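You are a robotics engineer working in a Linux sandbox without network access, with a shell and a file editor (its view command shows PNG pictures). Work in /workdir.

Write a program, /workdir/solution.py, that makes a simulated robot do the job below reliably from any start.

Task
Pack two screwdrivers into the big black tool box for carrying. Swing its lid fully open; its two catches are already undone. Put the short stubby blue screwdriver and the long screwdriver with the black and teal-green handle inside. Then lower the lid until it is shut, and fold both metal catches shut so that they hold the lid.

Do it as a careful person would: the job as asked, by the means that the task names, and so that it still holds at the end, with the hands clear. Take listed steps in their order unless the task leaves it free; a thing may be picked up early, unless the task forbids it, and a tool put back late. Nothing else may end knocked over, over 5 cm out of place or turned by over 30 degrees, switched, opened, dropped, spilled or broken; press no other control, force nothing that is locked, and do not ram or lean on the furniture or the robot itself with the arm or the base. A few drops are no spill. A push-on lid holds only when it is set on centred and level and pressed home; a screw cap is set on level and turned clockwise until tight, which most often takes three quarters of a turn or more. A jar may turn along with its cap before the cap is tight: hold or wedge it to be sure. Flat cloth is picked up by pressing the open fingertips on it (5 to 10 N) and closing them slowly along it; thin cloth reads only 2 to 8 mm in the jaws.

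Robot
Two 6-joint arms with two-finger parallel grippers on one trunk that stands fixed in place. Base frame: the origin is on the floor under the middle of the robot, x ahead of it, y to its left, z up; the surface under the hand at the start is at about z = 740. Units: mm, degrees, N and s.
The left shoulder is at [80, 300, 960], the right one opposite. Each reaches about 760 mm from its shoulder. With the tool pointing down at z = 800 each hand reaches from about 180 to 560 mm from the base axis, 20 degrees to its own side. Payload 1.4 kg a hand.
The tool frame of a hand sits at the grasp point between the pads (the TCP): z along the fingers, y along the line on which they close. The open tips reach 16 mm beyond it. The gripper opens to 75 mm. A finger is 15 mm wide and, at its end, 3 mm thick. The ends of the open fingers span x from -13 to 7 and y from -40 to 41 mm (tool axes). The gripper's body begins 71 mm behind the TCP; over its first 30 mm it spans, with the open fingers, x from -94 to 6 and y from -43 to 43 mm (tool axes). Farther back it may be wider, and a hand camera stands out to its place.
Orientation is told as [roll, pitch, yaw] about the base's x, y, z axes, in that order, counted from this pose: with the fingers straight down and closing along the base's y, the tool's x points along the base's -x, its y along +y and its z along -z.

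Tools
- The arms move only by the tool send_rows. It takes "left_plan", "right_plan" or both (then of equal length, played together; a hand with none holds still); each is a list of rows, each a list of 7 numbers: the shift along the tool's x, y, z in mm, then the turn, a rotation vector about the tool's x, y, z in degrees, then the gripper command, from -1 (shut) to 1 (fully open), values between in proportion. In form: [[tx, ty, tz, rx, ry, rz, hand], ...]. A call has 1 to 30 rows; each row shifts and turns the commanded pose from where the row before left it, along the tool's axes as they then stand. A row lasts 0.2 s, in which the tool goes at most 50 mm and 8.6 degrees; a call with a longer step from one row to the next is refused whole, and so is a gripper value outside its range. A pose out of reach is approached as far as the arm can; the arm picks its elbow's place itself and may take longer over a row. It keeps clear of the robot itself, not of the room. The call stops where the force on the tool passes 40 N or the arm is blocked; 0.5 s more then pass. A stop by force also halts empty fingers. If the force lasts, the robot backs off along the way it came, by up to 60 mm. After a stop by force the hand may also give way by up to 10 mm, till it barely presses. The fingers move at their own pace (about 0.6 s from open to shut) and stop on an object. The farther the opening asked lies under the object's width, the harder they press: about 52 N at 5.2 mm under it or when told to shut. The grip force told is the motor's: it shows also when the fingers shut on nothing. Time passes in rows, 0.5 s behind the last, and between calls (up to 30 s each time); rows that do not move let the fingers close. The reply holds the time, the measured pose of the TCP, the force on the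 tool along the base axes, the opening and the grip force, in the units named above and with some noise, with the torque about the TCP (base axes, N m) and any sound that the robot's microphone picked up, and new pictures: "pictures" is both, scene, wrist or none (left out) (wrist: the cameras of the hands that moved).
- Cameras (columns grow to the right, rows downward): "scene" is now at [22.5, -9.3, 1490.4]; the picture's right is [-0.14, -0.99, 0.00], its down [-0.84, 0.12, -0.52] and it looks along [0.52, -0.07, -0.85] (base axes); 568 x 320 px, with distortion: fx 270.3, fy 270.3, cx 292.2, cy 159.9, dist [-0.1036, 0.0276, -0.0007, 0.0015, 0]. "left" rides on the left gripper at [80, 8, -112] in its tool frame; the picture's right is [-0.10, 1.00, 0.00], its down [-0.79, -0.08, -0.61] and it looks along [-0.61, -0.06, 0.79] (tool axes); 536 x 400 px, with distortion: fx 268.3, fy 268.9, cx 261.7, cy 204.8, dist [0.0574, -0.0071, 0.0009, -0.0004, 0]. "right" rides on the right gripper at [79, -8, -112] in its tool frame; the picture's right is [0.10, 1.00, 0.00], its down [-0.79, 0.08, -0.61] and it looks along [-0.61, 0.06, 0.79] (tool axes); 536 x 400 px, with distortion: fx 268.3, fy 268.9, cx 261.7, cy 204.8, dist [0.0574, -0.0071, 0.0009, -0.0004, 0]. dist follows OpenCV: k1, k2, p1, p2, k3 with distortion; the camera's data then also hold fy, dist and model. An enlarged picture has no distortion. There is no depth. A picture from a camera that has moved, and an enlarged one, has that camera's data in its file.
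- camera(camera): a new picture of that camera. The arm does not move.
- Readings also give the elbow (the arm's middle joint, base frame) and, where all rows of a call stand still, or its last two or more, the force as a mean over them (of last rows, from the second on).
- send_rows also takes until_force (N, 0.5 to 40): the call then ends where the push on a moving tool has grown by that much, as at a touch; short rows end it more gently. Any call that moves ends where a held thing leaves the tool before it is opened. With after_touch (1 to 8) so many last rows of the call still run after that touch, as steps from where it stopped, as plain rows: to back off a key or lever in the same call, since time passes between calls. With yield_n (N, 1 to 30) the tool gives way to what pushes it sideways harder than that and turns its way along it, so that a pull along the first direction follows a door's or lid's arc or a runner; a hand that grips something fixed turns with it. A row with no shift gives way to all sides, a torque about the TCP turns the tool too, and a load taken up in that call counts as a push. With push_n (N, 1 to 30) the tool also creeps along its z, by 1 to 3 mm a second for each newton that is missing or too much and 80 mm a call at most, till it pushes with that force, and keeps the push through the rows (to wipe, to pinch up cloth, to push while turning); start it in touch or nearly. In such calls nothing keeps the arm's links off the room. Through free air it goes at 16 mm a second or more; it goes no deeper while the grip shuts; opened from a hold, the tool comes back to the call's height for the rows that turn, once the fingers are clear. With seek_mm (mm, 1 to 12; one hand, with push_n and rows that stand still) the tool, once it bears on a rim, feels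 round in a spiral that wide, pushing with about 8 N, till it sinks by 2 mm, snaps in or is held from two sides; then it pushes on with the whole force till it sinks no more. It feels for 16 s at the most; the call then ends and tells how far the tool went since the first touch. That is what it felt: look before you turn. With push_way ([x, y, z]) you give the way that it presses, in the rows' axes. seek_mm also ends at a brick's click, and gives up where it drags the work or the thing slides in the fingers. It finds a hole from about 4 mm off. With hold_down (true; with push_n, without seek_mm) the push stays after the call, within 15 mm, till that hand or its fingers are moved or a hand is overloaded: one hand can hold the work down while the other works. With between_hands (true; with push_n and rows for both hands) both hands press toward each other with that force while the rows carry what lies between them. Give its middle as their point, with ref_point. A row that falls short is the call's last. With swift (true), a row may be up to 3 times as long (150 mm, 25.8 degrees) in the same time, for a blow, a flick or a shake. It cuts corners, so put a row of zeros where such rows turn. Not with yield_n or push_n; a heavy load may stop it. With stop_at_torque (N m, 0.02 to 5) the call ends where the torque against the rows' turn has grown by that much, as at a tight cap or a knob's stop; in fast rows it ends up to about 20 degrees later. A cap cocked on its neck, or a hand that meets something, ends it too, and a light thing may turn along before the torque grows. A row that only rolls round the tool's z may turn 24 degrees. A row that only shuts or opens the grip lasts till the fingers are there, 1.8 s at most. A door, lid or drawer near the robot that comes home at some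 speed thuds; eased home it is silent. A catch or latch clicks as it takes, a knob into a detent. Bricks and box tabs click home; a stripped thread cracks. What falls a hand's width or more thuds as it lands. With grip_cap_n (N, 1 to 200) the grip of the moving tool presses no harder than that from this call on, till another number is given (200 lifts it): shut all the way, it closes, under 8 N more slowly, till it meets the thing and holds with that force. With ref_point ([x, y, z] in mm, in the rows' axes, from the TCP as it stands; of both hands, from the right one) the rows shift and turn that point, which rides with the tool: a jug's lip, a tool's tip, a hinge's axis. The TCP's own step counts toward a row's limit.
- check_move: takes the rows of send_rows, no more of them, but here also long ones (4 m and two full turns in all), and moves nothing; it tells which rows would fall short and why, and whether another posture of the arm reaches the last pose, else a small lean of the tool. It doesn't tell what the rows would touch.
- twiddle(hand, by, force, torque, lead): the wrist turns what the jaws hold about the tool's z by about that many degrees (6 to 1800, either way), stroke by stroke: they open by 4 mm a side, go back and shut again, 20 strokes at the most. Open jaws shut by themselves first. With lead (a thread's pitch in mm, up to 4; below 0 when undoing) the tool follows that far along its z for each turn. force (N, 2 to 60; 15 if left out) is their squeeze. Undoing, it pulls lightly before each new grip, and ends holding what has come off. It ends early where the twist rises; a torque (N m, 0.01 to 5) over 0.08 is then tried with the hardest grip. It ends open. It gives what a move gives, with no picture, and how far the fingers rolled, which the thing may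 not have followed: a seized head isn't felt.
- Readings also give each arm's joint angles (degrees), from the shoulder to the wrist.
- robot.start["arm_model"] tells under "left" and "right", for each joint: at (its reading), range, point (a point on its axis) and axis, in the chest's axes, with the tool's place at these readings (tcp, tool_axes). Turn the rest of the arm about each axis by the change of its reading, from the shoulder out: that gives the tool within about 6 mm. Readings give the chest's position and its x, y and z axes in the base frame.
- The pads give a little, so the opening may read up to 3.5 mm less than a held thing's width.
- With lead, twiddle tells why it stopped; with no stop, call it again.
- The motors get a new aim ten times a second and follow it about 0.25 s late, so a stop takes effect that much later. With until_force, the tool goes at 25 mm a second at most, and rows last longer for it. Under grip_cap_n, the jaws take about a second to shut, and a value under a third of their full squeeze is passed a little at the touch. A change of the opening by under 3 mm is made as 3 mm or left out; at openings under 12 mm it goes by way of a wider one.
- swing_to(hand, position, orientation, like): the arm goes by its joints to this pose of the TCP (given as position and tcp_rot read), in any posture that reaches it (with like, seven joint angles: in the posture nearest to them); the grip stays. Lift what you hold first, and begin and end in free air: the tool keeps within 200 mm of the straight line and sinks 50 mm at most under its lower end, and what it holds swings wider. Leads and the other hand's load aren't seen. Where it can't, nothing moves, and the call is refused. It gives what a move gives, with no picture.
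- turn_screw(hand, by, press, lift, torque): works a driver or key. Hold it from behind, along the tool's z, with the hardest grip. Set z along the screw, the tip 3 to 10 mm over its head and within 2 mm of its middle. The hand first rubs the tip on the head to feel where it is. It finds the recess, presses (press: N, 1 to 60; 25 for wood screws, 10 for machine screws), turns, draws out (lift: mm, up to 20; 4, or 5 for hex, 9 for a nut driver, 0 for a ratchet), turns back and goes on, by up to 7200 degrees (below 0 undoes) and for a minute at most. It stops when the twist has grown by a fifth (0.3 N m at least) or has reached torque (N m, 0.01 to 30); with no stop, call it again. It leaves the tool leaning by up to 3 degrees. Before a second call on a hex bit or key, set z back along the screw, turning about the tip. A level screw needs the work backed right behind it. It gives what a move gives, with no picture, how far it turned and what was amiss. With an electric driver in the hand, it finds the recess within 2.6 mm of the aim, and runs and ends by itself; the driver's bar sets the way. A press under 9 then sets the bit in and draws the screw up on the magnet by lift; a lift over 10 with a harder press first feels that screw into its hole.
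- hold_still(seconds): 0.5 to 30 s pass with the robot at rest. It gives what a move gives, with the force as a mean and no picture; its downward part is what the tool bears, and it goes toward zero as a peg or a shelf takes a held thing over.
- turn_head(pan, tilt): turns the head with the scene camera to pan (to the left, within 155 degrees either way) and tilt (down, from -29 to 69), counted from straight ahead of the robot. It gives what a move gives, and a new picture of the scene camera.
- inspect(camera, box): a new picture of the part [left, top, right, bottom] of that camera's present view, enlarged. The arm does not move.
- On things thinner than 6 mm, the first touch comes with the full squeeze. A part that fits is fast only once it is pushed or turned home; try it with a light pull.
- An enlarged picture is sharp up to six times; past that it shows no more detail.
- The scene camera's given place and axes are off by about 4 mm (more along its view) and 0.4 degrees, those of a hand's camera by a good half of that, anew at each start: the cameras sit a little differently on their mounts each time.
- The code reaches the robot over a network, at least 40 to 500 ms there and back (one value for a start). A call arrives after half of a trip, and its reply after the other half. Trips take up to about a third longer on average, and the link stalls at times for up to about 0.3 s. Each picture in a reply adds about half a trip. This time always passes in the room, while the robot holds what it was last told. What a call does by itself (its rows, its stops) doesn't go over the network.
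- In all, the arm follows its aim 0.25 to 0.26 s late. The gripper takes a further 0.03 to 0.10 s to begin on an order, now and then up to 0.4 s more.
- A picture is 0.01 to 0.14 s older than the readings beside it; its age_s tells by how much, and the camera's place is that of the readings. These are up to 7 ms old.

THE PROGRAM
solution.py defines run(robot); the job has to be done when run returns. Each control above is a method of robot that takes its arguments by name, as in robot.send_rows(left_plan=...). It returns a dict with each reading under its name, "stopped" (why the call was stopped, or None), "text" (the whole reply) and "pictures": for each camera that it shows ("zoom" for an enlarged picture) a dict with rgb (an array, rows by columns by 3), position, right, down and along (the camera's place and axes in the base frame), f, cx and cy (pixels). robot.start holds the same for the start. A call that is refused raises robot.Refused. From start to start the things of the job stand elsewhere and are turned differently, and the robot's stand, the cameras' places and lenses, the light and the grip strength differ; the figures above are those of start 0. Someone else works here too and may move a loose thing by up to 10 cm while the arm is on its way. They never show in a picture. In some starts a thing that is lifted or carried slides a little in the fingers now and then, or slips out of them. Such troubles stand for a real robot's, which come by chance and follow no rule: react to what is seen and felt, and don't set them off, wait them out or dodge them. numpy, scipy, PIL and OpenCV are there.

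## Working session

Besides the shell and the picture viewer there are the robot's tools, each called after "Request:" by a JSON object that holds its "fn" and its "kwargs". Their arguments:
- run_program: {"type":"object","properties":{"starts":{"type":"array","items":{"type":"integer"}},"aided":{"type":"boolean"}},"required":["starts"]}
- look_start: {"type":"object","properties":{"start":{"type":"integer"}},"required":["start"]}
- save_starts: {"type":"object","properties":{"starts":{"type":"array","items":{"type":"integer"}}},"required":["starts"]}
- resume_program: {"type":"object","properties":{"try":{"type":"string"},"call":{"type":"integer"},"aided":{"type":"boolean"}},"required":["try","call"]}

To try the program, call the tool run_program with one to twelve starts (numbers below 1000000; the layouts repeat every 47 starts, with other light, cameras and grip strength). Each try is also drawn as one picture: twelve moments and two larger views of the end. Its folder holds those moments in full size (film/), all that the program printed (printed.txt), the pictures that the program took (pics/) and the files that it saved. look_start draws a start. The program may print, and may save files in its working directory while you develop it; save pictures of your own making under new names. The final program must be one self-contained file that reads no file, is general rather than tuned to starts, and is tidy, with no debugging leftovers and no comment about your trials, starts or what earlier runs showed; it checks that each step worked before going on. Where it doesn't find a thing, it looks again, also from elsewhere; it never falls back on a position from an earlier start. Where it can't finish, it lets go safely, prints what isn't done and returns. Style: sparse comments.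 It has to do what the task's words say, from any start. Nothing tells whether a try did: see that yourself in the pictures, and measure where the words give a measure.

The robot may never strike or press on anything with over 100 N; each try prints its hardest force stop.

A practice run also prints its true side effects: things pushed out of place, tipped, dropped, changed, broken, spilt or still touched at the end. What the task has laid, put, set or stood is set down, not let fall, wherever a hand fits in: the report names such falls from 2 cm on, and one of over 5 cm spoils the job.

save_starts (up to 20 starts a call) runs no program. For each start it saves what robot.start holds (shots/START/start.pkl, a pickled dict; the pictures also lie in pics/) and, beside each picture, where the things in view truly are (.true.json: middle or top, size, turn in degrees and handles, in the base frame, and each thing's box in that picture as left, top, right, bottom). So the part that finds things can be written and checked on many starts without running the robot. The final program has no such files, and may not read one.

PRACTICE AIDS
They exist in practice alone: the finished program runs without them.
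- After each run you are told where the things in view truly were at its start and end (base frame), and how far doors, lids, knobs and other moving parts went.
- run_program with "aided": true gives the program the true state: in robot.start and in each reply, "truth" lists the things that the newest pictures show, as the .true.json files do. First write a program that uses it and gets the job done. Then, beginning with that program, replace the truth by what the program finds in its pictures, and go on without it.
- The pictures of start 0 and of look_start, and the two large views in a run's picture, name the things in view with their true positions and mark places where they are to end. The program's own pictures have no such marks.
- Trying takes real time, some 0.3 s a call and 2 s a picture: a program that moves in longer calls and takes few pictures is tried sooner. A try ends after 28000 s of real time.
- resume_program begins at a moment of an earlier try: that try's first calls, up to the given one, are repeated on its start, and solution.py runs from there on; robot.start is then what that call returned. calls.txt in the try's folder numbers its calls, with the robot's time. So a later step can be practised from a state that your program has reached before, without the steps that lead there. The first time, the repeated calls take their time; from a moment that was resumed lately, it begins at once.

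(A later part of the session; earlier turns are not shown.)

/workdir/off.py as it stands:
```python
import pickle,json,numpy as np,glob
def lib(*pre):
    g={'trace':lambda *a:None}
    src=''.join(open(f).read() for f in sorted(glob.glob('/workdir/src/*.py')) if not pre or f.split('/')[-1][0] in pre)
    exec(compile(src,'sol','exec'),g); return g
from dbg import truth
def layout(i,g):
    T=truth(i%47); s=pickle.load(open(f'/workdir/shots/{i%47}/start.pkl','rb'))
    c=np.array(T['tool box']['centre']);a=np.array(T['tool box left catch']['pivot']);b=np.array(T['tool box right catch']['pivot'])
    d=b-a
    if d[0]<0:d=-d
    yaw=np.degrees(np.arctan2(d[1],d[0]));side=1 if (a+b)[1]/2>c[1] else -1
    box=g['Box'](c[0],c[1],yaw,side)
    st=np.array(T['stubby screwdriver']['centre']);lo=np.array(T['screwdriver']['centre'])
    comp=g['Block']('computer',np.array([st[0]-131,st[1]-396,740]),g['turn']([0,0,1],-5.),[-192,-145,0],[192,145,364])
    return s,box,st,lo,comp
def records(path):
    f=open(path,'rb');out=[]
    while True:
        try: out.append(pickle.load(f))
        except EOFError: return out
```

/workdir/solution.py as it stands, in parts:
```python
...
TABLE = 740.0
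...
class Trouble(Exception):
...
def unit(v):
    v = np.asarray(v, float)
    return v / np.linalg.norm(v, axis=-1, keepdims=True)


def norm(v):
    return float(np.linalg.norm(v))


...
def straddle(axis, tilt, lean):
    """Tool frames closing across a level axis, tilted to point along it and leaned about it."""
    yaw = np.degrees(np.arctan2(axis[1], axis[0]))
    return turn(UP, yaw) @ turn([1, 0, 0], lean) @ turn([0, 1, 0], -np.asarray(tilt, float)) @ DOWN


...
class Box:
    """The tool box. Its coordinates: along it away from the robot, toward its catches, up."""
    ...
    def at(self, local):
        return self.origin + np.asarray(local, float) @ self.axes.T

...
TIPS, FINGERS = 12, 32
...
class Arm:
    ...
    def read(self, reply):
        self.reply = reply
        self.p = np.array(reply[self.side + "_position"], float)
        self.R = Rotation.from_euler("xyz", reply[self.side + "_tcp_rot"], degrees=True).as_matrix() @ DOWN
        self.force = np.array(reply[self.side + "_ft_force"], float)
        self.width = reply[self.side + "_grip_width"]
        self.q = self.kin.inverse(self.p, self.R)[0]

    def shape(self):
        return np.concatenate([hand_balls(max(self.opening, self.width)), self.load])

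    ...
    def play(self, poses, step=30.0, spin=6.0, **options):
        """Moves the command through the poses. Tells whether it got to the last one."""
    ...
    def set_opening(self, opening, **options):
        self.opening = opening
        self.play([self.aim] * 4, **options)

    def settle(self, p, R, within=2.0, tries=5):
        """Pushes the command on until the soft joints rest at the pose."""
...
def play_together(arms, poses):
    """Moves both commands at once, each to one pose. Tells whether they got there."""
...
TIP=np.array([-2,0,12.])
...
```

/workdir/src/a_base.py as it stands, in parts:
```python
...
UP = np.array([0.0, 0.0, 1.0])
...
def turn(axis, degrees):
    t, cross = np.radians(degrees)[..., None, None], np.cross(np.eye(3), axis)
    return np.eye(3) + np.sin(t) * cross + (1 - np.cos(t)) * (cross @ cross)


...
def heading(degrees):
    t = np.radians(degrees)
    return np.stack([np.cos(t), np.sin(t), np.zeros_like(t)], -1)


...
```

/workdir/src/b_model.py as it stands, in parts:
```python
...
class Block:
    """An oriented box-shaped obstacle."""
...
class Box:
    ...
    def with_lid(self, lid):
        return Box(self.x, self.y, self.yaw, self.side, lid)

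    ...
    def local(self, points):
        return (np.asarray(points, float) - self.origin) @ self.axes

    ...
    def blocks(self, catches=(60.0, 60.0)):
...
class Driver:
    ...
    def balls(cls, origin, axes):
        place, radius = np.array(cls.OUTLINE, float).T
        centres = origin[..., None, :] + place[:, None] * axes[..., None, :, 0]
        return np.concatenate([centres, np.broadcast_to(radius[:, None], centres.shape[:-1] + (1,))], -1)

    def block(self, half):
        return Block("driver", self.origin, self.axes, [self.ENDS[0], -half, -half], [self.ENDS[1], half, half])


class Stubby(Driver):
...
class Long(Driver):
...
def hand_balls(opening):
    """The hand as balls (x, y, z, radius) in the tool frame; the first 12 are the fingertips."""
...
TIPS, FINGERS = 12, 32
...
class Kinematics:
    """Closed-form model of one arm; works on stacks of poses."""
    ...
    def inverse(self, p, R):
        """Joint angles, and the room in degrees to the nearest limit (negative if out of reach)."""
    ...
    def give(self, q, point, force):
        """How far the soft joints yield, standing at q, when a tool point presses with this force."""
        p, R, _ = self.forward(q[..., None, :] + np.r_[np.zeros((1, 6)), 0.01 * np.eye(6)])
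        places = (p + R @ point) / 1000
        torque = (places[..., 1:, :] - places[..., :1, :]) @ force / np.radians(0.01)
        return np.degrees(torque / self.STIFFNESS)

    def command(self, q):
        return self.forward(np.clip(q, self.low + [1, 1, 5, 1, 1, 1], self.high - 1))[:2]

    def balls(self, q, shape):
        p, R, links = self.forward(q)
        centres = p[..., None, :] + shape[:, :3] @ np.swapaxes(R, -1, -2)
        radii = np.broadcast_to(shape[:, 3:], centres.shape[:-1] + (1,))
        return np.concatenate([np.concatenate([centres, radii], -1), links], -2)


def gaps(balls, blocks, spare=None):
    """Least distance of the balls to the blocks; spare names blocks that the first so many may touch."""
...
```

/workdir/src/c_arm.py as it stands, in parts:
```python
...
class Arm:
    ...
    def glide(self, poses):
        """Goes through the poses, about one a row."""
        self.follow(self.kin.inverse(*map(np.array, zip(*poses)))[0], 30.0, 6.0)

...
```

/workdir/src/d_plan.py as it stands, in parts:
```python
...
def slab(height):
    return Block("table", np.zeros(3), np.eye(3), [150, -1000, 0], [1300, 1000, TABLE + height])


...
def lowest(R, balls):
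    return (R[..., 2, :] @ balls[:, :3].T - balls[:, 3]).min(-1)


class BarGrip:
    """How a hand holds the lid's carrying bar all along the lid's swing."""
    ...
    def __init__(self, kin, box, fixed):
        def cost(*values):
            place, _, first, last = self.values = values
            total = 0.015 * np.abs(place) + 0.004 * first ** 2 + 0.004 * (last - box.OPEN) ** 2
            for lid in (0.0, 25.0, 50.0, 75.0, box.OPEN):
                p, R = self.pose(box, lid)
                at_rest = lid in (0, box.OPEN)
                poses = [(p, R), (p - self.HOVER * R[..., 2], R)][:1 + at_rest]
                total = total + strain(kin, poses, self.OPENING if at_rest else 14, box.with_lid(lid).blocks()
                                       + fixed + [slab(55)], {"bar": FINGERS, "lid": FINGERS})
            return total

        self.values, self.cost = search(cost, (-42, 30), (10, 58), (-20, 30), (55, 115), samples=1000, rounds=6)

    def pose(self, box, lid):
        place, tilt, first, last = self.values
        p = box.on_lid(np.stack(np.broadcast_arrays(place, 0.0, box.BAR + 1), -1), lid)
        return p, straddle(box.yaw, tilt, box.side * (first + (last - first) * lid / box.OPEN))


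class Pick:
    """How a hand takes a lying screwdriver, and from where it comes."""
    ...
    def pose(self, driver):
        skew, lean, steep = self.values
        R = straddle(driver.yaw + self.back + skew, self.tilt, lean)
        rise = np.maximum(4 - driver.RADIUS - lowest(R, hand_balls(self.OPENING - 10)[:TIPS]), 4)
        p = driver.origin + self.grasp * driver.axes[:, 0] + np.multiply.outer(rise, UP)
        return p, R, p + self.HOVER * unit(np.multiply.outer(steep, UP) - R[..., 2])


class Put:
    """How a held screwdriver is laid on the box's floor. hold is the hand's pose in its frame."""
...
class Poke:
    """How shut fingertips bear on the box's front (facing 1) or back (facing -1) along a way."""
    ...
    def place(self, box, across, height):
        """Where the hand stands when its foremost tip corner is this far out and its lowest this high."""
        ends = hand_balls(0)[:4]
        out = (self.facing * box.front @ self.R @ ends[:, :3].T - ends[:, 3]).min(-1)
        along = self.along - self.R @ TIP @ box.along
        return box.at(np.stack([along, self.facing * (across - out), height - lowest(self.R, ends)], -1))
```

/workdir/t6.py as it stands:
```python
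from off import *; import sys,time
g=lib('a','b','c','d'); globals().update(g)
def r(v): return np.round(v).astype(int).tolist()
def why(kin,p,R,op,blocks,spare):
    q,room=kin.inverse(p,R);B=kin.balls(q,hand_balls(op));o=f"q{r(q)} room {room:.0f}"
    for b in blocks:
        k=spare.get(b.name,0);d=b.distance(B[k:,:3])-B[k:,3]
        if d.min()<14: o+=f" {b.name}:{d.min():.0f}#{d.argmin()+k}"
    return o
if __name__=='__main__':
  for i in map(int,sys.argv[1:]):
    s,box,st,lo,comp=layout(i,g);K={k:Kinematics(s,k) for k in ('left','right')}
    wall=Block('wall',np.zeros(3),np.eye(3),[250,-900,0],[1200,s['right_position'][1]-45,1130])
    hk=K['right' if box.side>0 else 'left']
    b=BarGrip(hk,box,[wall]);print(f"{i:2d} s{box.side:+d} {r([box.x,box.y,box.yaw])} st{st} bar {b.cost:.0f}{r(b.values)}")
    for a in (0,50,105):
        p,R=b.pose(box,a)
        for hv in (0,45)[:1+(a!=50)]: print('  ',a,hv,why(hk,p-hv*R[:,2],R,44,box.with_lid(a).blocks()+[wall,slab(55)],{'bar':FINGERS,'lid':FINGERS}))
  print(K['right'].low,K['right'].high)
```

View /workdir/v/m1.png

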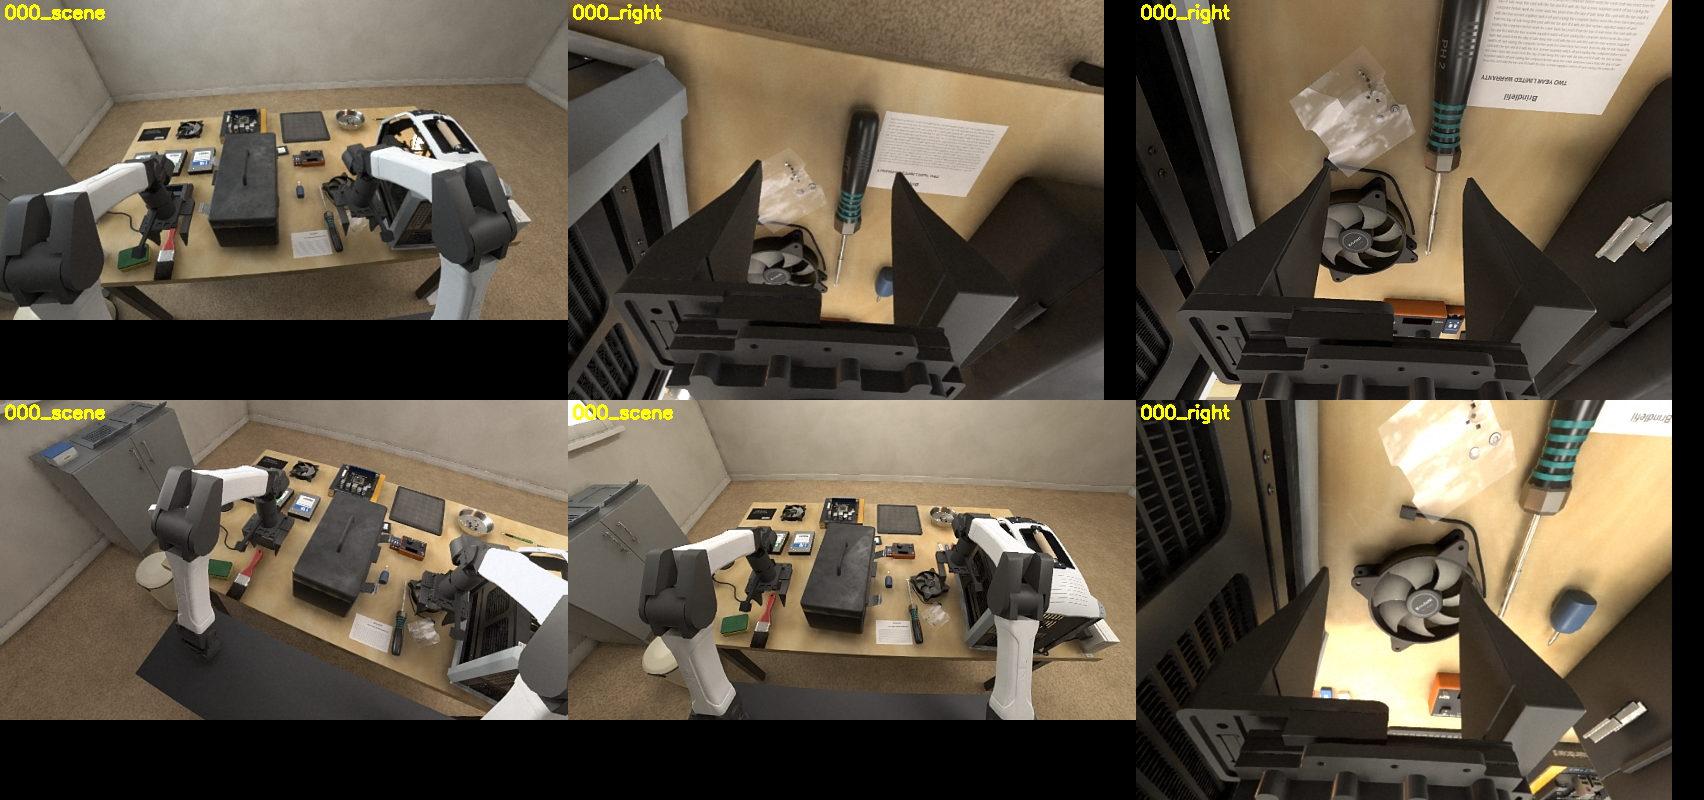

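```bash
cd /workdir; sed -i 's/(-20, 30), (55, 115)/(-20, 35), (45, 115)/' src/d_plan.py; cat > t5.py <<'E'
from off import *; import sys,time
from t6 import *
for i in map(int,sys.argv[1:]):
    t0=time.time()
    s,box,st,lo,comp=layout(i,g);K={k:Kinematics(s,k) for k in ('left','right')}
    if box.side<0: continue
    wall=Block('wall',np.zeros(3),np.eye(3),[250,-900,0],[1200,st[1]-242,1130])
    hk=K['right' if box.side>0 else 'left'];ck=K['left' if box.side>0 else 'right']
    b=BarGrip(hk,box,[wall]);out=f"{i:2d} s{box.side:+d} bar {b.cost:.0f}{r(b.values)}"
    cg=min(gaps(hk.balls(hk.inverse(*b.pose(box,a))[0],hand_balls(40)),[comp]) for a in (0,50,80,105));out+=f" cg{cg:.0f}"
    ob=box.with_lid(105);d=Stubby(st-[16,0,0],np.eye(3));L=Long(lo-70*heading(4),turn(UP,4))
    res=[Pick(K['right'],d,tilt,0,ob.blocks()+[wall,L.block(10)]) for tilt in (18,28,37,45)]
    pk=min(res,key=lambda p:p.cost);p,R,hv=pk.pose(d)
    out+=f" f{box.local(st)[1]:.0f} picks {r([p.cost for p in res])} {r(pk.values)} "
    if pk.cost>14: out+=' / '.join(why(K['right'],x,R,54,ob.blocks()+[wall,L.block(10),slab(18)],{'table':FINGERS}).split(']')[1] for x in (p,hv))
    print(out,flush=True)
E
export OMP_NUM_THREADS=1 OPENBLAS_NUM_THREADS=1; (python3 t5.py $(seq 0 19) & python3 t5.py $(seq 20 46); wait) | sort -n
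```

```text
 3 s+1 bar 6[-42, 47, 34, 98] cg51 f-218 picks [4, 4, 2, 13] [14, 4, 0] 
 4 s+1 bar 1[-25, 48, 12, 94] cg45 f-176 picks [20, 26, 22, 22] [-15, 25, 0]  room 10 bar:8#53 /  room 22 bar:8#31
 5 s+1 bar 1[2, 46, 2, 94] cg51 f-224 picks [3, 3, 4, 14] [-5, 12, 0] 
 7 s+1 bar 0[0, 48, 1, 95] cg46 f-216 picks [4, 5, 5, 14] [-3, 16, 0] 
 9 s+1 bar 2[-42, 47, 16, 101] cg63 f-203 picks [9, 8, 8, 16] [-2, 22, 0] 
10 s+1 bar 11[-42, 47, 23, 63] cg35 f-184 picks [20, 16, 15, 19] [9, 25, 0]  room 27 /  room 37 bar:10#31
11 s+1 bar 2[-42, 47, 20, 100] cg43 f-217 picks [4, 5, 3, 13] [12, 5, 0] 
13 s+1 bar 1[-8, 47, 7, 94] cg45 f-211 picks [5, 6, 1, 13] [3, 8, 0] 
15 s+1 bar 1[0, 39, 6, 89] cg51 f-217 picks [4, 5, 4, 14] [2, 16, 0] 
16 s+1 bar 10[-37, 48, 26, 82] cg22 f-212 picks [5, 6, 6, 14] [-4, 18, 0] 
17 s+1 bar 1[0, 46, 1, 93] cg61 f-181 picks [15, 18, 15, 19] [-15, 25, 0]  room 34 /  room 38 bar:12#31
19 s+1 bar 1[0, 47, 4, 92] cg44 f-196 picks [9, 9, 9, 16] [4, 24, 0] 
24 s+1 bar 1[2, 40, 1, 92] cg53 f-188 picks [12, 13, 12, 18] [-8, 25, 0] 
27 s+1 bar 15[-42, 42, 6, 47] cg29 f-157 picks [74, 69, 58, 52] [13, 25, 0]  room 46 lid:2#31 bar:2#53 table:7#51 /  room 42 bar:2#31
30 s+1 bar 1[-28, 47, 5, 98] cg77 f-227 picks [8, 3, 3, 14] [-3, 14, 0] 
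31 s+1 bar 0[-2, 47, 1, 100] cg54 f-195 picks [11, 10, 10, 18] [1, 25, 0] 
32 s+1 bar 3[-38, 47, 18, 90] cg35 f-188 picks [12, 12, 10, 17] [4, 25, 0] 
35 s+1 bar 15[-38, 42, 5, 47] cg28 f-156 picks [80, 75, 62, 54] [13, 25, 0]  room 46 lid:1#31 bar:2#53 table:7#51 /  room 42 bar:2#31
42 s+1 bar 2[-9, 47, 11, 90] cg54 f-190 picks [11, 11, 10, 16] [3, 25, 0] 
43 s+1 bar 3[30, 48, 8, 98] cg33 f-194 picks [10, 11, 12, 20] [-1, 24, 0] 
46 s+1 bar 8[30, 47, 1, 63] cg41 f-176 picks [22, 31, 28, 30] [-7, 25, 0]  room 42 lid:12#25 bar:9#55 /  room 45 bar:7#37
```

```bash
cd /workdir; python3 - <<'E'
s=open('src/d_plan.py').read()
s=s.replace("rise = np.maximum(4 - driver.RADIUS - lowest(R, hand_balls(self.OPENING - 10)[:TIPS]), 4)","rise = 2 - driver.RADIUS - lowest(R, hand_balls(30)[:TIPS])")
open('src/d_plan.py','w').write(s)
E
cat > src/f_job.py <<'E'


# ---------------------------------------------------------------- the job

FOLD = [(180, 84), (147, 84), (140, 96), (133, 109), (123, 121), (111, 128)]
FEEL = [(80, 190), (80, Box.TOP)]
BRACE = [(135, 124), (101, 124)]
MOST_LEAD = 88.0  # a command much farther ahead of the hand counts as a blocked arm


class Job:
    def __init__(self, robot):
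        self.left, self.right = Arm(robot, "left"), Arm(robot, "right")
        self.eyes = Eyes(robot, (self.left, self.right))
        self.box = self.wall = self.grip = self.let_go_at = None
        self.catches = [Box.CATCH_OPEN] * 2
        self.lying, self.packed = {}, {}

    def survey(self):
        self.box = self.eyes.find_box()
        self.wall = Block("wall", np.zeros(3), np.eye(3), [250, -1000, 0], [1300, self.eyes.right_bound(), 1130])
        self.front_arm, self.back_arm = (self.left, self.right)[::self.box.side]
        self.lying = {kind: self.eyes.find_driver(kind) for kind in (Stubby, Long)}

    def look_at_box(self, lid=None):
        self.box = self.eyes.follow_box(self.box, lid)
        return self.box

    def travel(self, arm, p, R):
        other = self.left if arm is self.right else self.right
        balls = other.kin.balls(other.q, other.shape())[:-6]
        hand = Block("hand", np.zeros(3), np.eye(3), (balls[:, :3] - balls[:, 3:]).min(0),
                     (balls[:, :3] + balls[:, 3:]).max(0))
        arm.travel(p, R, self.box.blocks(self.catches) + [self.wall, slab(60), hand])
        arm.settle(p, R)

    # ------------------------------------------------------------ lid

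    def take_bar(self):
        arm = self.back_arm
        self.grip = grip = self.grip or BarGrip(arm.kin, self.box, [self.wall])
        log('grip', grip.cost, grip.values)  # DEV
        arm.set_opening(grip.OPENING)
        p, R = grip.pose(self.box, self.box.lid)
        self.travel(arm, p - grip.HOVER * R[:, 2], R)
        p, R = grip.pose(self.look_at_box(), self.box.lid)
        arm.line(p - 12 * R[:, 2], R)
        arm.settle(p - 12 * R[:, 2], R)
        arm.line(p, R, 6)
        arm.set_opening(0, grip_cap_n=12)
        if not 9 < arm.width < 22:
            self.leave_bar()
            raise Trouble("the hand missed the lid's bar")

    def leave_bar(self):
        arm = self.back_arm
        arm.play([(arm.p, arm.R)])
        arm.set_opening(self.grip.OPENING - 8, grip_cap_n=200)
        arm.line(arm.p - self.grip.HOVER * arm.R[:, 2])

    def swing_lid(self, goal):
        if abs(self.look_at_box().lid - goal) < 4:
            return
        self.take_bar()
        arm, box = self.back_arm, self.box
        offset = arm.p - self.grip.pose(box, box.lid)[0]
        log('offset', offset)  # DEV
        way = np.sign(goal - box.lid)
        slow = goal - 16 * way
        for angles in np.arange(box.lid, slow, 3 * way), np.arange(slow, goal + 2 * way, 0.75 * way):
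            if len(angles):
                arm.glide([(p + offset, R) for p, R in (self.grip.pose(box, lid) for lid in angles)])
        self.leave_bar()
        if abs(self.look_at_box().lid - goal) > 4:
            raise Trouble(f"the lid stands at {self.box.lid:.0f} degrees")

    # ------------------------------------------------------------ screwdrivers

    def around(self, box, kind):
        """What stands in the way of handling this screwdriver."""
        others = [driver.block(8) for other, driver in {**self.lying, **self.packed}.items() if other is not kind]
        return box.blocks() + [self.wall] + others

    def picks(self, driver, box):
        blocks = self.around(box, type(driver))
        return [Pick(self.right.kin, driver, tilt, grasp, blocks) for tilt in (18, 28, 37, 45) for grasp in driver.GRASPS]

    def plan_put(self, driver, p, R):
        hold = driver.axes.T @ (p - driver.origin), driver.axes.T @ R
        return Put(self.right.kin, self.box, type(driver), hold, self.around(self.box, type(driver)))

    def plan_transfer(self, driver):
        best, least = None, np.inf
        for pick in sorted(self.picks(driver, self.box), key=lambda pick: pick.cost):
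            if pick.cost < least:
                cost = pick.cost + self.plan_put(driver, *pick.pose(driver)[:2]).cost
                best, least = (pick, cost) if cost < least else (best, least)
        return best

    def take(self, kind, choose):
        """Picks a screwdriver off the table and returns its pose as the jaws shut, with the hand's."""
        arm, driver = self.right, self.lying[kind]
        arm.set_opening(Pick.OPENING, grip_cap_n=200)
        for _ in range(4):
            pick = choose(driver)
            log('pick', kind.NAME, pick.cost, pick.tilt, pick.grasp, pick.values)  # DEV
            _, R, hover = pick.pose(driver)
            self.travel(arm, hover, R)
            seen = self.eyes.sight_driver(arm, driver)
            if seen and norm(seen.origin - driver.origin) < 25 and seen.axes[:, 0] @ driver.axes[:, 0] > 0.97:
                break
            driver = self.lying[kind] = self.eyes.find_driver(kind, seen)
        else:
            raise Trouble(f"the {kind.NAME} was not where it had been seen")
        p, R, hover = pick.pose(seen)
        near = p + 0.3 * (hover - p)
        arm.line(near, R)
        arm.settle(near, R)
        arm.line(p, R, 5)
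        arm.set_opening(0)
        grasp = arm.p, arm.R
        log('grasp miss', arm.p - p)  # DEV
        if not self.holding():
            arm.set_opening(Pick.OPENING)
        arm.line(hover + 10 * UP, R)
        self.check_hold(kind)
        arm.load = kind.balls(grasp[1].T @ (seen.origin - grasp[0]), grasp[1].T @ seen.axes) + [0, 0, 0, 6]
        return seen, *grasp

    def holding(self):
        return self.right.opening == 0 and 20 < self.right.width < 42

    def check_hold(self, kind):
        if not self.holding():
            self.right.load = np.zeros((0, 4))
            raise Trouble(f"the {kind.NAME} is not in the hand")

    def set_down(self, kind, p, R, hover):
        arm = self.right
        arm.line(p + 0.25 * (hover - p), R)
        arm.settle(p + 0.25 * (hover - p), R, 3, 1)
        arm.line(p - 8 * UP, R, 5)
        log('put miss', arm.p - p)  # DEV
        held = self.holding()
        arm.load = np.zeros((0, 4))
        arm.set_opening(Put.OPENING)
        arm.line(hover, R)
        if not held:
            raise Trouble(f"the {kind.NAME} slipped from the hand")

    def pack(self, kind):
        self.lying[kind] = self.eyes.find_driver(kind, self.lying[kind])
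        put = self.plan_put(*self.take(kind, self.plan_transfer))
        log('put', put.cost, put.values)  # DEV
        _, R, hover, _ = put.pose(self.box)
        self.travel(self.right, hover, R)
        self.check_hold(kind)
        p, R, hover, laid = put.pose(self.look_at_box(Box.OPEN))
        self.right.settle(hover, R)
        self.set_down(kind, p, R, hover)
        self.packed[kind] = kind(*laid)

    # ------------------------------------------------------------ catches

    def fold_catch(self, k):
        presser, bracer = self.front_arm, self.back_arm
        box = self.look_at_box(0.0)
        blocks = box.blocks(self.catches) + [self.wall, slab(55)]
        spare = {"lid": TIPS, "body": TIPS, f"catch{k}": FINGERS}
        press = Poke(presser.kin, box, Box.CATCHES[k], 1, FEEL + FOLD, blocks, spare)
        brace = Poke(bracer.kin, box, Box.CATCHES[k], -1, BRACE, blocks, spare)
        log('pokes', k, press.cost, press.values, brace.cost, brace.values)  # DEV
        for arm in presser, bracer:
            arm.set_opening(0, grip_cap_n=200)

        above, on_lid = (press.place(box, *point) for point in FEEL)
        self.travel(presser, above, press.R)
        presser.line(on_lid - 18 * UP, press.R, 6)
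        rise = presser.p[2] + lowest(presser.R, hand_balls(0)[:4]) - (TABLE + Box.TOP)
        log('rise', presser.side, k, rise, presser.p)  # DEV
        presser.line(above, press.R)

        self.travel(presser, press.place(box, *FOLD[0]) + rise * UP, press.R)
        self.travel(bracer, brace.place(box, *BRACE[0]), brace.R)
        box = self.look_at_box(0.0)
        self.eyes.picture(presser.side)  # DEV
        clicks = presser.clicks
        bracer.line(brace.place(box, *BRACE[1]), brace.R, 8)
        way = [press.place(box, *point) + rise * UP for point in FOLD]
        presser.glide([(a + t * (b - a), press.R) for a, b in zip(way, way[1:]) for t in (0.33, 0.67, 1)])
        self.eyes.picture(presser.side)  # DEV
        self.squeeze(presser, bracer, clicks)
        play_together((presser, bracer), [(arm.aim[0] + side * 40 * box.front, arm.aim[1])
                                          for arm, side in ((presser, 1), (bracer, -1))])
        self.catches[k] = 0.0
        if presser.clicks == clicks:
            raise Trouble("the catch did not click")

    def squeeze(self, presser, bracer, clicks):
        """Presses the two hands toward each other ever harder until a catch clicks."""
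        arms = presser, bracer
        rest = [arm.q for arm in arms]
        line = unit(bracer.p + bracer.R @ TIP - presser.p - presser.R @ TIP)
        gives = [arm.kin.give(arm.q, TIP, side * line) for arm, side in zip(arms, (1, -1))]
        log('tips', [self.box.local(arm.p + arm.R @ TIP).round() for arm in arms])  # DEV
        for force in np.arange(3, 40, 1.5):
            poses = [arm.kin.command(q + force * give) for arm, q, give in zip(arms, rest, gives)]
            if presser.clicks > clicks or not play_together(arms, poses):
                break
        log('RESULT', presser.clicks > clicks, force - 1.5, [round(norm(arm.aim[0] - arm.p)) for arm in arms], [self.box.local(arm.p + arm.R @ TIP).round() for arm in arms])  # DEV
        play_together(arms, [arm.kin.command(q) for arm, q in zip(arms, rest)])

    def withdraw(self):
        for arm in self.left, self.right:
            self.travel(arm, np.array([330.0, np.sign(arm.home[0][1]) * 240, 980]), straddle(0, 20, 0))


def run(robot):
    job = Job(robot)
    job.survey()
    job.swing_lid(Box.OPEN)
    job.pack(Stubby)
    job.pack(Long)
    job.swing_lid(0.0)
    job.fold_catch(0)
    job.fold_catch(1)
    job.withdraw()
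E
cat > devtrace.py <<'E'


import pickle
np.set_printoptions(precision=1, suppress=True, linewidth=200)
LOG = open('log.txt', 'w', buffering=1); DATA = open('data.pkl', 'wb', buffering=0); SHOTS = open('shots.pkl', 'wb', buffering=0)
TRUTH = {}
def log(*a): print(*[round(float(x), 1) if isinstance(x, float) else x for x in a], file=LOG)
def tr(reply):
    TRUTH.update({t['name']: t for t in reply.get('truth', [])})
    return TRUTH
def trace(a, pose):
    r = a.reply; T = tr(r); s = ''
    if 'tool box' in T: s += f" box {T['tool box']['centre'][:2]} {T['tool box']['yaw']}"
    for n in ('tool box lid', 'tool box left catch', 'tool box right catch'):
        if n in T: s += f" {T[n]['now']}"
    for n in ('stubby screwdriver', 'screwdriver'):
        if n in T and a.side == 'right' and norm(T[n]['centre'] - a.p) < 150: s += f" {n[:4]}{np.round(T[n]['centre']).astype(int)}{T[n]['yaw']:.0f}/{T[n]['tilt']}"
    skip = ('left_', 'right_', 'chest', 'head', 'time', 'right joints', 'left joints', 'stops so')
    extra = [l for l in r['text'].split('\n') if not l.startswith(skip)]
    DATA.write(pickle.dumps((a.side, pose[0], pose[1], {k: v for k, v in r.items() if k not in ('pictures',)})))
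    log(f"  {a.side[0]} t{r['time_s']} p{np.round(a.p).astype(int)} lag{np.round(a.p-pose[0]).astype(int)} F{np.round(r[a.side+'_ft_force']).astype(int)} w{a.width}{s}", r['stopped'] or '', *extra)
def shot(what, reply, arms):
    SHOTS.write(pickle.dumps(dict(what=what, pics={k: {**p, 'rgb': cv2.imencode('.png', p['rgb'])[1]} for k, p in reply['pictures'].items()}, truth=dict(tr(reply)), q=[a.q for a in arms], width=[a.width for a in arms], p=[a.p for a in arms], R=[a.R for a in arms])))
def truebox(T):
    c = np.array(T['tool box']['centre']); a = np.array(T['tool box left catch']['pivot']); b = np.array(T['tool box right catch']['pivot'])
    d = (b - a) * np.sign((b - a)[0])
    return Box(c[0], c[1], np.degrees(np.arctan2(d[1], d[0])), 1 if (a + b)[1] / 2 > c[1] else -1, T['tool box lid']['now'])
def truedriver(T, kind):
    t = T['stubby screwdriver' if kind is Stubby else 'screwdriver']
    yaw = (t['yaw'] - 90 + 90) % 180 - 90
    return kind(np.array(t['centre']) - (16 if kind is Stubby else 70) * heading(yaw), turn(UP, yaw))
E
cat > deveyes.py <<'E'


class Eyes:
    def __init__(self, robot, arms):
        self.robot, self.arms = robot, arms
    def picture(self, camera):
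        r = self.robot.camera(camera=camera); shot(camera, r, self.arms)
    def zoom(self, what, points):
        p = self.wide
        d = np.array(points, float) - p['position']; z = d @ p['along']
        u, v = p['cx'] + p['f'] * (d @ p['right']) / z, p['cy'] + p['f'] * (d @ p['down']) / z
        r = self.robot.inspect(camera='scene', box=[int(max(u.min(), 0)), int(max(v.min(), 0)), int(min(u.max(), 568)), int(min(v.max(), 320))])
        shot(what, r, self.arms)
    def find_box(self):
        r = self.robot.turn_head(pan=0, tilt=52); shot('wide', r, self.arms); self.wide = r['pictures']['scene']
        self.st = TRUTH['stubby screwdriver']['centre']
        return truebox(TRUTH)
    def right_bound(self):
        return self.st[1] - 242
    def follow_box(self, box, lid=None):
        self.zoom('box', box.at([[u, f, h] for u in (-225, 225) for f in (-220, 170) for h in (0, 340 if lid != 0 else 190)]))
        return truebox(TRUTH)
    def find_driver(self, kind, near=None):
        if kind is Stubby or near: self.zoom('drivers', [[x, y, TABLE] for x in (250, 800) for y in (-420, 40)])
        return truedriver(TRUTH, kind)
    def sight_driver(self, arm, driver):
        r = self.robot.camera(camera=arm.side); shot('sight ' + driver.NAME, r, self.arms)
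        return truedriver(TRUTH, type(driver))
E
cat src/[a-d]*.py devtrace.py deveyes.py src/f_job.py > solution.py; python3 -m pyflakes solution.py 2>&1 | head
```

```text
python3.13: No module named pyflakes
```

Request:
{"fn": "run_program", "kwargs": {"starts": [0], "aided": true}}

```text
start 0: the program crashed; ended at 142 s after 66 calls; force stops 0; side effects: tool box lid is still touched; picture: runs/013_start0/film.png
truly, at the start (base frame, mm): tool box lid middle [629.0, 75.0, 896.0], turned to -0.0 degrees (shut 0.0, open 105.0); stubby screwdriver middle [660.0, -140.0, 755.0], turned 90.0 degrees; tool box middle [629.0, 80.0, 801.0], turned 0.0 degrees; screwdriver middle [526.0, -227.0, 756.0], turned 94.0 degrees; tool box left catch middle [519.0, -47.0, 835.0], turned to 60.0 degrees (shut 0.0, open 60.0); tool box right catch middle [739.0, -47.0, 835.0], turned to 60.0 degrees (shut 0.0, open 60.0); dusting brush middle [455.0, 320.0, 748.0], turned -178.0 degrees; washer bag middle [498.0, -310.0, 748.0]; washer middle [490.0, -275.0, 741.0], turned 90.0 degrees; sponge middle [420.0, 420.0, 756.0]; washer middle [501.0, -287.0, 741.0], turned 90.0 degrees; warranty leaflet middle [435.0, -151.0, 740.0], its own corners [[481.0, -213.0, 740.0], [478.0, -88.0, 740.0], [388.0, -90.0, 740.0], [391.0, -215.0, 741.0]], 100% lying open; fan connector middle [552.0, -335.0, 743.0], turned 173.0 degrees; fan lead middle [583.0, -272.0, 742.0]; computer middle [529.0, -536.0, 922.0], turned 85.0 degrees; case fan rotor middle [642.0, -307.0, 753.0], turned to -0.0 degrees (shut 0.0, open 360.0)
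truly, at the end (base frame, mm): tool box lid middle [638.0, 147.0, 968.0], turned to 52.6 degrees (shut 0.0, open 105.0); stubby screwdriver middle [660.0, 114.0, 759.0], turned 74.0 degrees; tool box middle [634.0, 85.0, 801.0], turned -4.0 degrees; screwdriver middle [599.0, 68.0, 760.0], turned 77.0 degrees; tool box left catch middle [516.0, -35.0, 835.0], turned to 60.0 degrees (shut 0.0, open 60.0); tool box right catch middle [736.0, -48.0, 835.0], turned to 60.0 degrees (shut 0.0, open 60.0); drive dock middle [656.0, 350.0, 773.0], turned 90.0 degrees; warranty leaflet middle [434.0, -151.0, 740.0], its own corners [[481.0, -213.0, 740.0], [478.0, -88.0, 741.0], [388.0, -90.0, 740.0], [391.0, -215.0, 740.0]], 100% lying open; dusting brush middle [455.0, 320.0, 748.0], turned -178.0 degrees; hard drive middle [862.0, 267.0, 753.0], turned 92.0 degrees; hard drive middle [862.0, 404.0, 753.0], turned 87.0 degrees; fan lead middle [583.0, -272.0, 742.0]; dock cord middle [574.0, 487.0, 746.0]; sponge middle [420.0, 420.0, 756.0]; washer bag middle [498.0, -310.0, 748.0]; processor middle [900.0, -85.0, 746.0], turned 98.0 degrees
truly, parts that move: tool box lid turns from 0 (shut) to 105 (open) degrees: -0 at the start, -0 to 105 on the way, 52.6 at the end; tool box left catch turns from 0 (shut) to 60 (open) degrees: 60 at the start, 60 to 60 on the way, 60 at the end; tool box right catch turns from 0 (shut) to 60 (open) degrees: 60 at the start, 60 to 60 on the way, 60 at the end; case fan rotor turns from 0 (shut) to 360 (open) degrees: -0 at the start, -0 to -0 on the way, -0 at the end; supply switch turns from -10 (shut) to 10 (open) degrees: -10 at the start, -10 to -10 on the way, -10 at the end; speed dial turns from 0 (shut) to 270 (open) degrees: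 0 at the start, 0 to 0 on the way, 0 at the end; central radiator screw turns from 720 (shut) to 0 (open) degrees: 720 at the start, 720 to 720 on the way, 720 at the end
Traceback (most recent call last):
  File "solution.py", line 856, in run
    job.swing_lid(0.0)
    ~~~~~~~~~~~~~^^^^^
  File "solution.py", line 704, in swing_lid
    arm.glide([(p + offset, R) for p, R in (self.grip.pose(box, lid) for lid in angles)])
    ~~~~~~~~~^^^^^^^^^^^^^^^^^^^^^^^^^^^^^^^^^^^^^^^^^^^^^^^^^^^^^^^^^^^^^^^^^^^^^^^^^^^^
  File "solution.py", line 390, in glide
    self.follow(self.kin.inverse(*map(np.array, zip(*poses)))[0], 30.0, 6.0)
    ~~~~~~~~~~~^^^^^^^^^^^^^^^^^^^^^^^^^^^^^^^^^^^^^^^^^^^^^^^^^^^^^^^^^^^^^
  File "solution.py", line 386, in follow
    raise Trouble(f"the {self.side} arm was stopped on its way")
<run_path>.Trouble: the left arm was stopped on its way
```

```bash
cd /workdir; cut -c1-230 runs/013_start0/log.txt | sed 's/ 60.0 60.0//'
```

```text
grip 0.1 [ 1.2 47.6  1.4 99.6]
  l t4.3 p[398 302 877] lag[0 0 0] F[-1 -1  0] w43.9 box [629.0, 80.0] 0.0 -0.0 
  l t8.6 p[596  81 955] lag[-3  3  1] F[-5  4 -2] w43.9 box [629.0, 80.0] 0.0 -0.0 
  l t10.1 p[622  79 936] lag[-2 -1  5] F[-3  0  0] w43.9 box [629.0, 80.0] 0.0 -0.0 
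  l t11.1 p[619  81 926] lag[ 0 -2  4] F[-8  3  0] w43.9 box [629.0, 80.0] 0.0 -0.0 
  l t12.1 p[621  81 935] lag[-1 -2  5] F[-8  4 -1] w43.9 box [629.0, 80.0] 0.0 -0.0 
  l t13.5 p[631  77 928] lag[-1 -2  5] F[ 1 -2  1] w43.9 box [629.0, 80.0] 0.0 -0.0 
  l t17.1 p[632  78 925] lag[-1 -2  3] F[-1 -1  0] w13.9 box [629.0, 80.0] 0.0 -0.0 
offset [ 2.  -1.7 -0.7]
  l t23.7 p[621 226 981] lag[-10 -12  21] F[-3  0  5] w13.5 box [623.0, 92.0] -2.0 71.9 
  l t24.5 p[621 226 981] lag[-10 -12  21] F[-5  0  4] w13.2 box [623.0, 92.0] -2.0 71.9 
  l t30.1 p[632 276 946] lag[-3  5  4] F[-6  0  3] w13.2 box [630.0, 89.0] -3.0 105.0 
  l t30.9 p[632 276 946] lag[0 1 1] F[0 1 0] w13.2 box [630.0, 89.0] -3.0 105.0 
  l t32.7 p[632 276 946] lag[0 1 0] F[0 0 1] w36.3 box [630.0, 89.0] -3.0 105.0 
  l t34.3 p[598 305 936] lag[ 2 -2 -8] F[ 4  0 -3] w36.3 box [630.0, 89.0] -3.0 105.0 
  r t36.4 p[ 398 -298  876] lag[0 0 0] F[0 0 1] w54.1 box [630.0, 89.0] -3.0 105.0 
pick stubby screwdriver 0.3 28 0.0 [0.4 4.1 1. ]
  r t44.3 p[ 631 -141  823] lag[ 1 -1  5] F[-9 -3  0] w54.1 box [630.0, 89.0] -3.0 105.0 stub[ 660 -140  755]90/90 
  r t45.3 p[ 628 -142  820] lag[-1 -1 -6] F[-1  0 -1] w54.1 box [630.0, 89.0] -3.0 105.0 stub[ 660 -140  755]90/90 scre[ 526 -227  756]94/89 
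  r t47.0 p[ 641 -140  780] lag[1 0 7] F[-6 -2  2] w54.1 box [630.0, 89.0] -3.0 105.0 stub[ 660 -140  755]90/90 scre[ 526 -227  756]94/89 
  r t48.0 p[ 637 -140  774] lag[0 1 4] F[-14  -4   1] w54.1 box [630.0, 89.0] -3.0 105.0 stub[ 660 -140  755]90/90 scre[ 526 -227  756]94/89 
  r t49.0 p[ 641 -141  778] lag[-3  0 -9] F[11  3 -1] w54.1 box [630.0, 89.0] -3.0 105.0 stub[ 660 -140  755]90/90 scre[ 526 -227  756]94/89 
  r t50.6 p[ 645 -139  760] lag[2 1 6] F[-11  -2   1] w54.1 box [630.0, 89.0] -3.0 105.0 stub[ 660 -140  755]90/90 scre[ 526 -227  756]94/89 
  r t52.4 p[ 643 -140  754] lag[0 1 0] F[-4 -1 -1] w29.7 box [630.0, 89.0] -3.0 105.0 stub[ 659 -141  755]88/90 scre[ 526 -227  756]94/89 
grasp miss [-1.   0.3 -4.9]
  r t54.6 p[ 626 -143  824] lag[ -4  -1 -15] F[ 1  0 -2] w29.4 box [630.0, 89.0] -3.0 105.0 stub[ 642 -146  824]88/91 scre[ 526 -227  756]94/89 
put 3.3 [-22.7  16.9  31.4  -4.6 -23.4   5.5]
  r t59.1 p[618 116 904] lag[-3  0  1] F[-1  0  0] w29.4 box [630.0, 89.0] -3.0 105.0 stub[636 106 908]73/74 
  r t60.1 p[622 114 909] lag[-3  2  0] F[-7 -6 -1] w29.4 box [630.0, 89.0] -3.0 105.0 stub[639 106 913]73/73 
  r t62.8 p[621 113 795] lag[-2  1  5] F[1 1 1] w29.4 box [630.0, 89.0] -3.0 105.0 stub[639 103 799]73/74 
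  r t63.8 p[623 113 797] lag[-6 -1 -1] F[-7 -6  2] w29.4 box [630.0, 89.0] -3.0 105.0 stub[641 104 800]73/73 
  r t66.2 p[628 116 765] lag[ 0  2 12] F[-6 -4  4] w29.4 box [630.0, 89.0] -3.0 105.0 stub[646 107 769]73/73 
put miss [1.  2.5 0. ]
  r t69.3 p[628 120 770] lag[ 1  6 16] F[ 0 -1  1] w42.6 box [630.0, 89.0] -3.0 105.0 stub[654 110 760]75/90 
  r t72.7 p[622 114 914] lag[1 0 8] F[-4 -3  0] w42.6 box [630.0, 89.0] -3.0 105.0 
  r t75.0 p[622 114 914] lag[1 0 8] F[4 3 1] w54.5 box [630.0, 89.0] -3.0 105.0 
pick long screwdriver 0.0 28 -36.0 [0.1 0.  0.5]
  r t89.9 p[ 441 -210  832] lag[-1  0 -3] F[ 4  2 -1] w54.5 box [630.0, 89.0] -3.0 105.0 scre[ 526 -227  756]94/89 
  r t91.5 p[ 399 -236  819] lag[ 1  0 -2] F[3 2 0] w54.5 box [630.0, 89.0] -3.0 105.0 scre[ 526 -227  756]94/89 
  r t93.3 p[ 414 -235  775] lag[-3 -1  1] F[-4  0  1] w54.5 box [630.0, 89.0] -3.0 105.0 scre[ 526 -227  756]94/89 
  r t94.8 p[ 420 -234  757] lag[-3  0  1] F[-4  0  2] w54.5 box [630.0, 89.0] -3.0 105.0 scre[ 526 -227  756]94/89 
  r t96.6 p[ 421 -234  757] lag[-1  0  2] F[-3 -1  1] w29.7 box [630.0, 89.0] -3.0 105.0 scre[ 526 -227  756]94/89 
grasp miss [ 0.9  0.1 -0.4]
  r t98.8 p[ 394 -238  824] lag[ -9  -3 -10] F[ 1 -1 -4] w29.7 box [630.0, 89.0] -3.0 105.0 scre[ 498 -232  821]94/91 
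put 18.6 [  -8.2   -4.4   14.  -107.    11.2   11.2]
  r t106.8 p[488  59 906] lag[-4 -3 -4] F[5 4 1] w29.7 box [630.0, 89.0] -3.0 105.0 scre[593  38 896]79/93 
  r t108.4 p[474  89 909] lag[-3 -3 -1] F[-5 -6 -2] w29.7 box [630.0, 89.0] -3.0 105.0 scre[579  65 897]78/94 
  r t109.4 p[476  90 910] lag[ -4  -5 -18] F[ 3  2 -2] w29.7 box [630.0, 89.0] -3.0 105.0 scre[581  66 897]78/94 
  r t110.4 p[475  89 910] lag[ -4  -5 -16] F[7 5 0] w29.7 box [630.0, 89.0] -3.0 105.0 scre[580  64 898]77/93 
  r t111.3 p[475  89 912] lag[-4 -4 -4] F[-4 -5 -3] w29.7 box [630.0, 89.0] -3.0 105.0 scre[580  65 901]78/93 
  r t112.5 p[478  91 913] lag[-3 -4 -2] F[1 0 0] w29.7 box [630.0, 89.0] -3.0 105.0 scre[583  67 903]78/93 
  r t115.1 p[479  85 798] lag[-4 -2  1] F[0 1 0] w29.7 box [630.0, 89.0] -3.0 105.0 scre[583  62 785]78/94 
  r t116.1 p[484  88 803] lag[ -9  -6 -14] F[ 2  3 -2] w29.7 box [630.0, 89.0] -3.0 105.0 scre[587  65 790]78/94 
  r t118.9 p[490  92 768] lag[ 4  5 16] F[-3 -2  2] w29.7 box [630.0, 89.0] -3.0 105.0 scre[595  68 761]78/91 
put miss [ 1.5  2.  -1.4]
  r t121.1 p[490  93 769] lag[ 4  5 16] F[3 3 0] w41.6 box [630.0, 89.0] -3.0 105.0 scre[596  72 760]78/89 
  r t124.7 p[478  91 915] lag[ 2 -1  5] F[-5 -6 -2] w41.6 box [630.0, 89.0] -3.0 105.0 
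grip 0.1 [ 1.2 47.6  1.4 99.6]
  l t126.6 p[597 306 939] lag[ 1 -1 -5] F[ 2  1 -2] w44.2 box [630.0, 89.0] -3.0 105.0 
  l t128.2 p[610 308 940] lag[ 0 -1  4] F[-4 -2  2] w44.2 box [630.0, 89.0] -3.0 105.0 
  l t129.8 p[632 285 945] lag[-3  1  4] F[-4 -1  1] w44.2 box [630.0, 89.0] -3.0 105.0 
  l t131.2 p[641 277 947] lag[-2  1  5] F[-5 -2  2] w44.2 box [630.0, 89.0] -3.0 105.0 
  l t134.8 p[642 277 946] lag[-1  1  4] F[-4  0  2] w13.5 box [630.0, 89.0] -3.0 105.0 
offset [ 1.  -0.  -0.9]
  l t141.9 p[653 168 976] lag[19 56 27] F[-2 11  3] w14.9 box [634.0, 85.0] -4.0 52.6  left hand out of reach, approached as far as the arm can: row 30 (row 30: the arm would meet the other arm; short by 5.0 mm and 2.0 d
```

```bash
cd /workdir; cat > x.py <<'E'
def run(robot):
    job = Job(robot); job.survey()
    for speed, cap in ((3, 12), (1, 12), (3, 200)):
      for goal in (105, 0):
        job.take_bar(); arm, box = job.back_arm, job.box
        arm.set_opening(0, grip_cap_n=cap)
        offset = arm.p - job.grip.pose(box, box.lid)[0]; way = np.sign(goal - box.lid)
        A = np.arange(box.lid, goal + 2 * way, speed * way); out = ''
        for part in np.array_split(A, 5):
            arm.glide([(p + offset, R) for p, R in (job.grip.pose(box, lid) for lid in part)])
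            b = truebox(TRUTH); out += f" [{part[-1]:.0f}:{b.lid:.0f} d{box.local(b.origin)[1]:.0f} t{TRUTH['tool box']['tilt']} F{np.array(arm.reply[arm.side+'_ft_force'])@box.front:.0f},{arm.reply[arm.side+'_ft_force'][2]:.0f}]"
        log('SWING', speed, cap, goal, out, box.local(b.origin)[:2], b.yaw - box.yaw)
        job.leave_bar()
E
cat src/[a-d]*.py devtrace.py deveyes.py src/f_job.py x.py > solution.py
```

```text
(no output)
```

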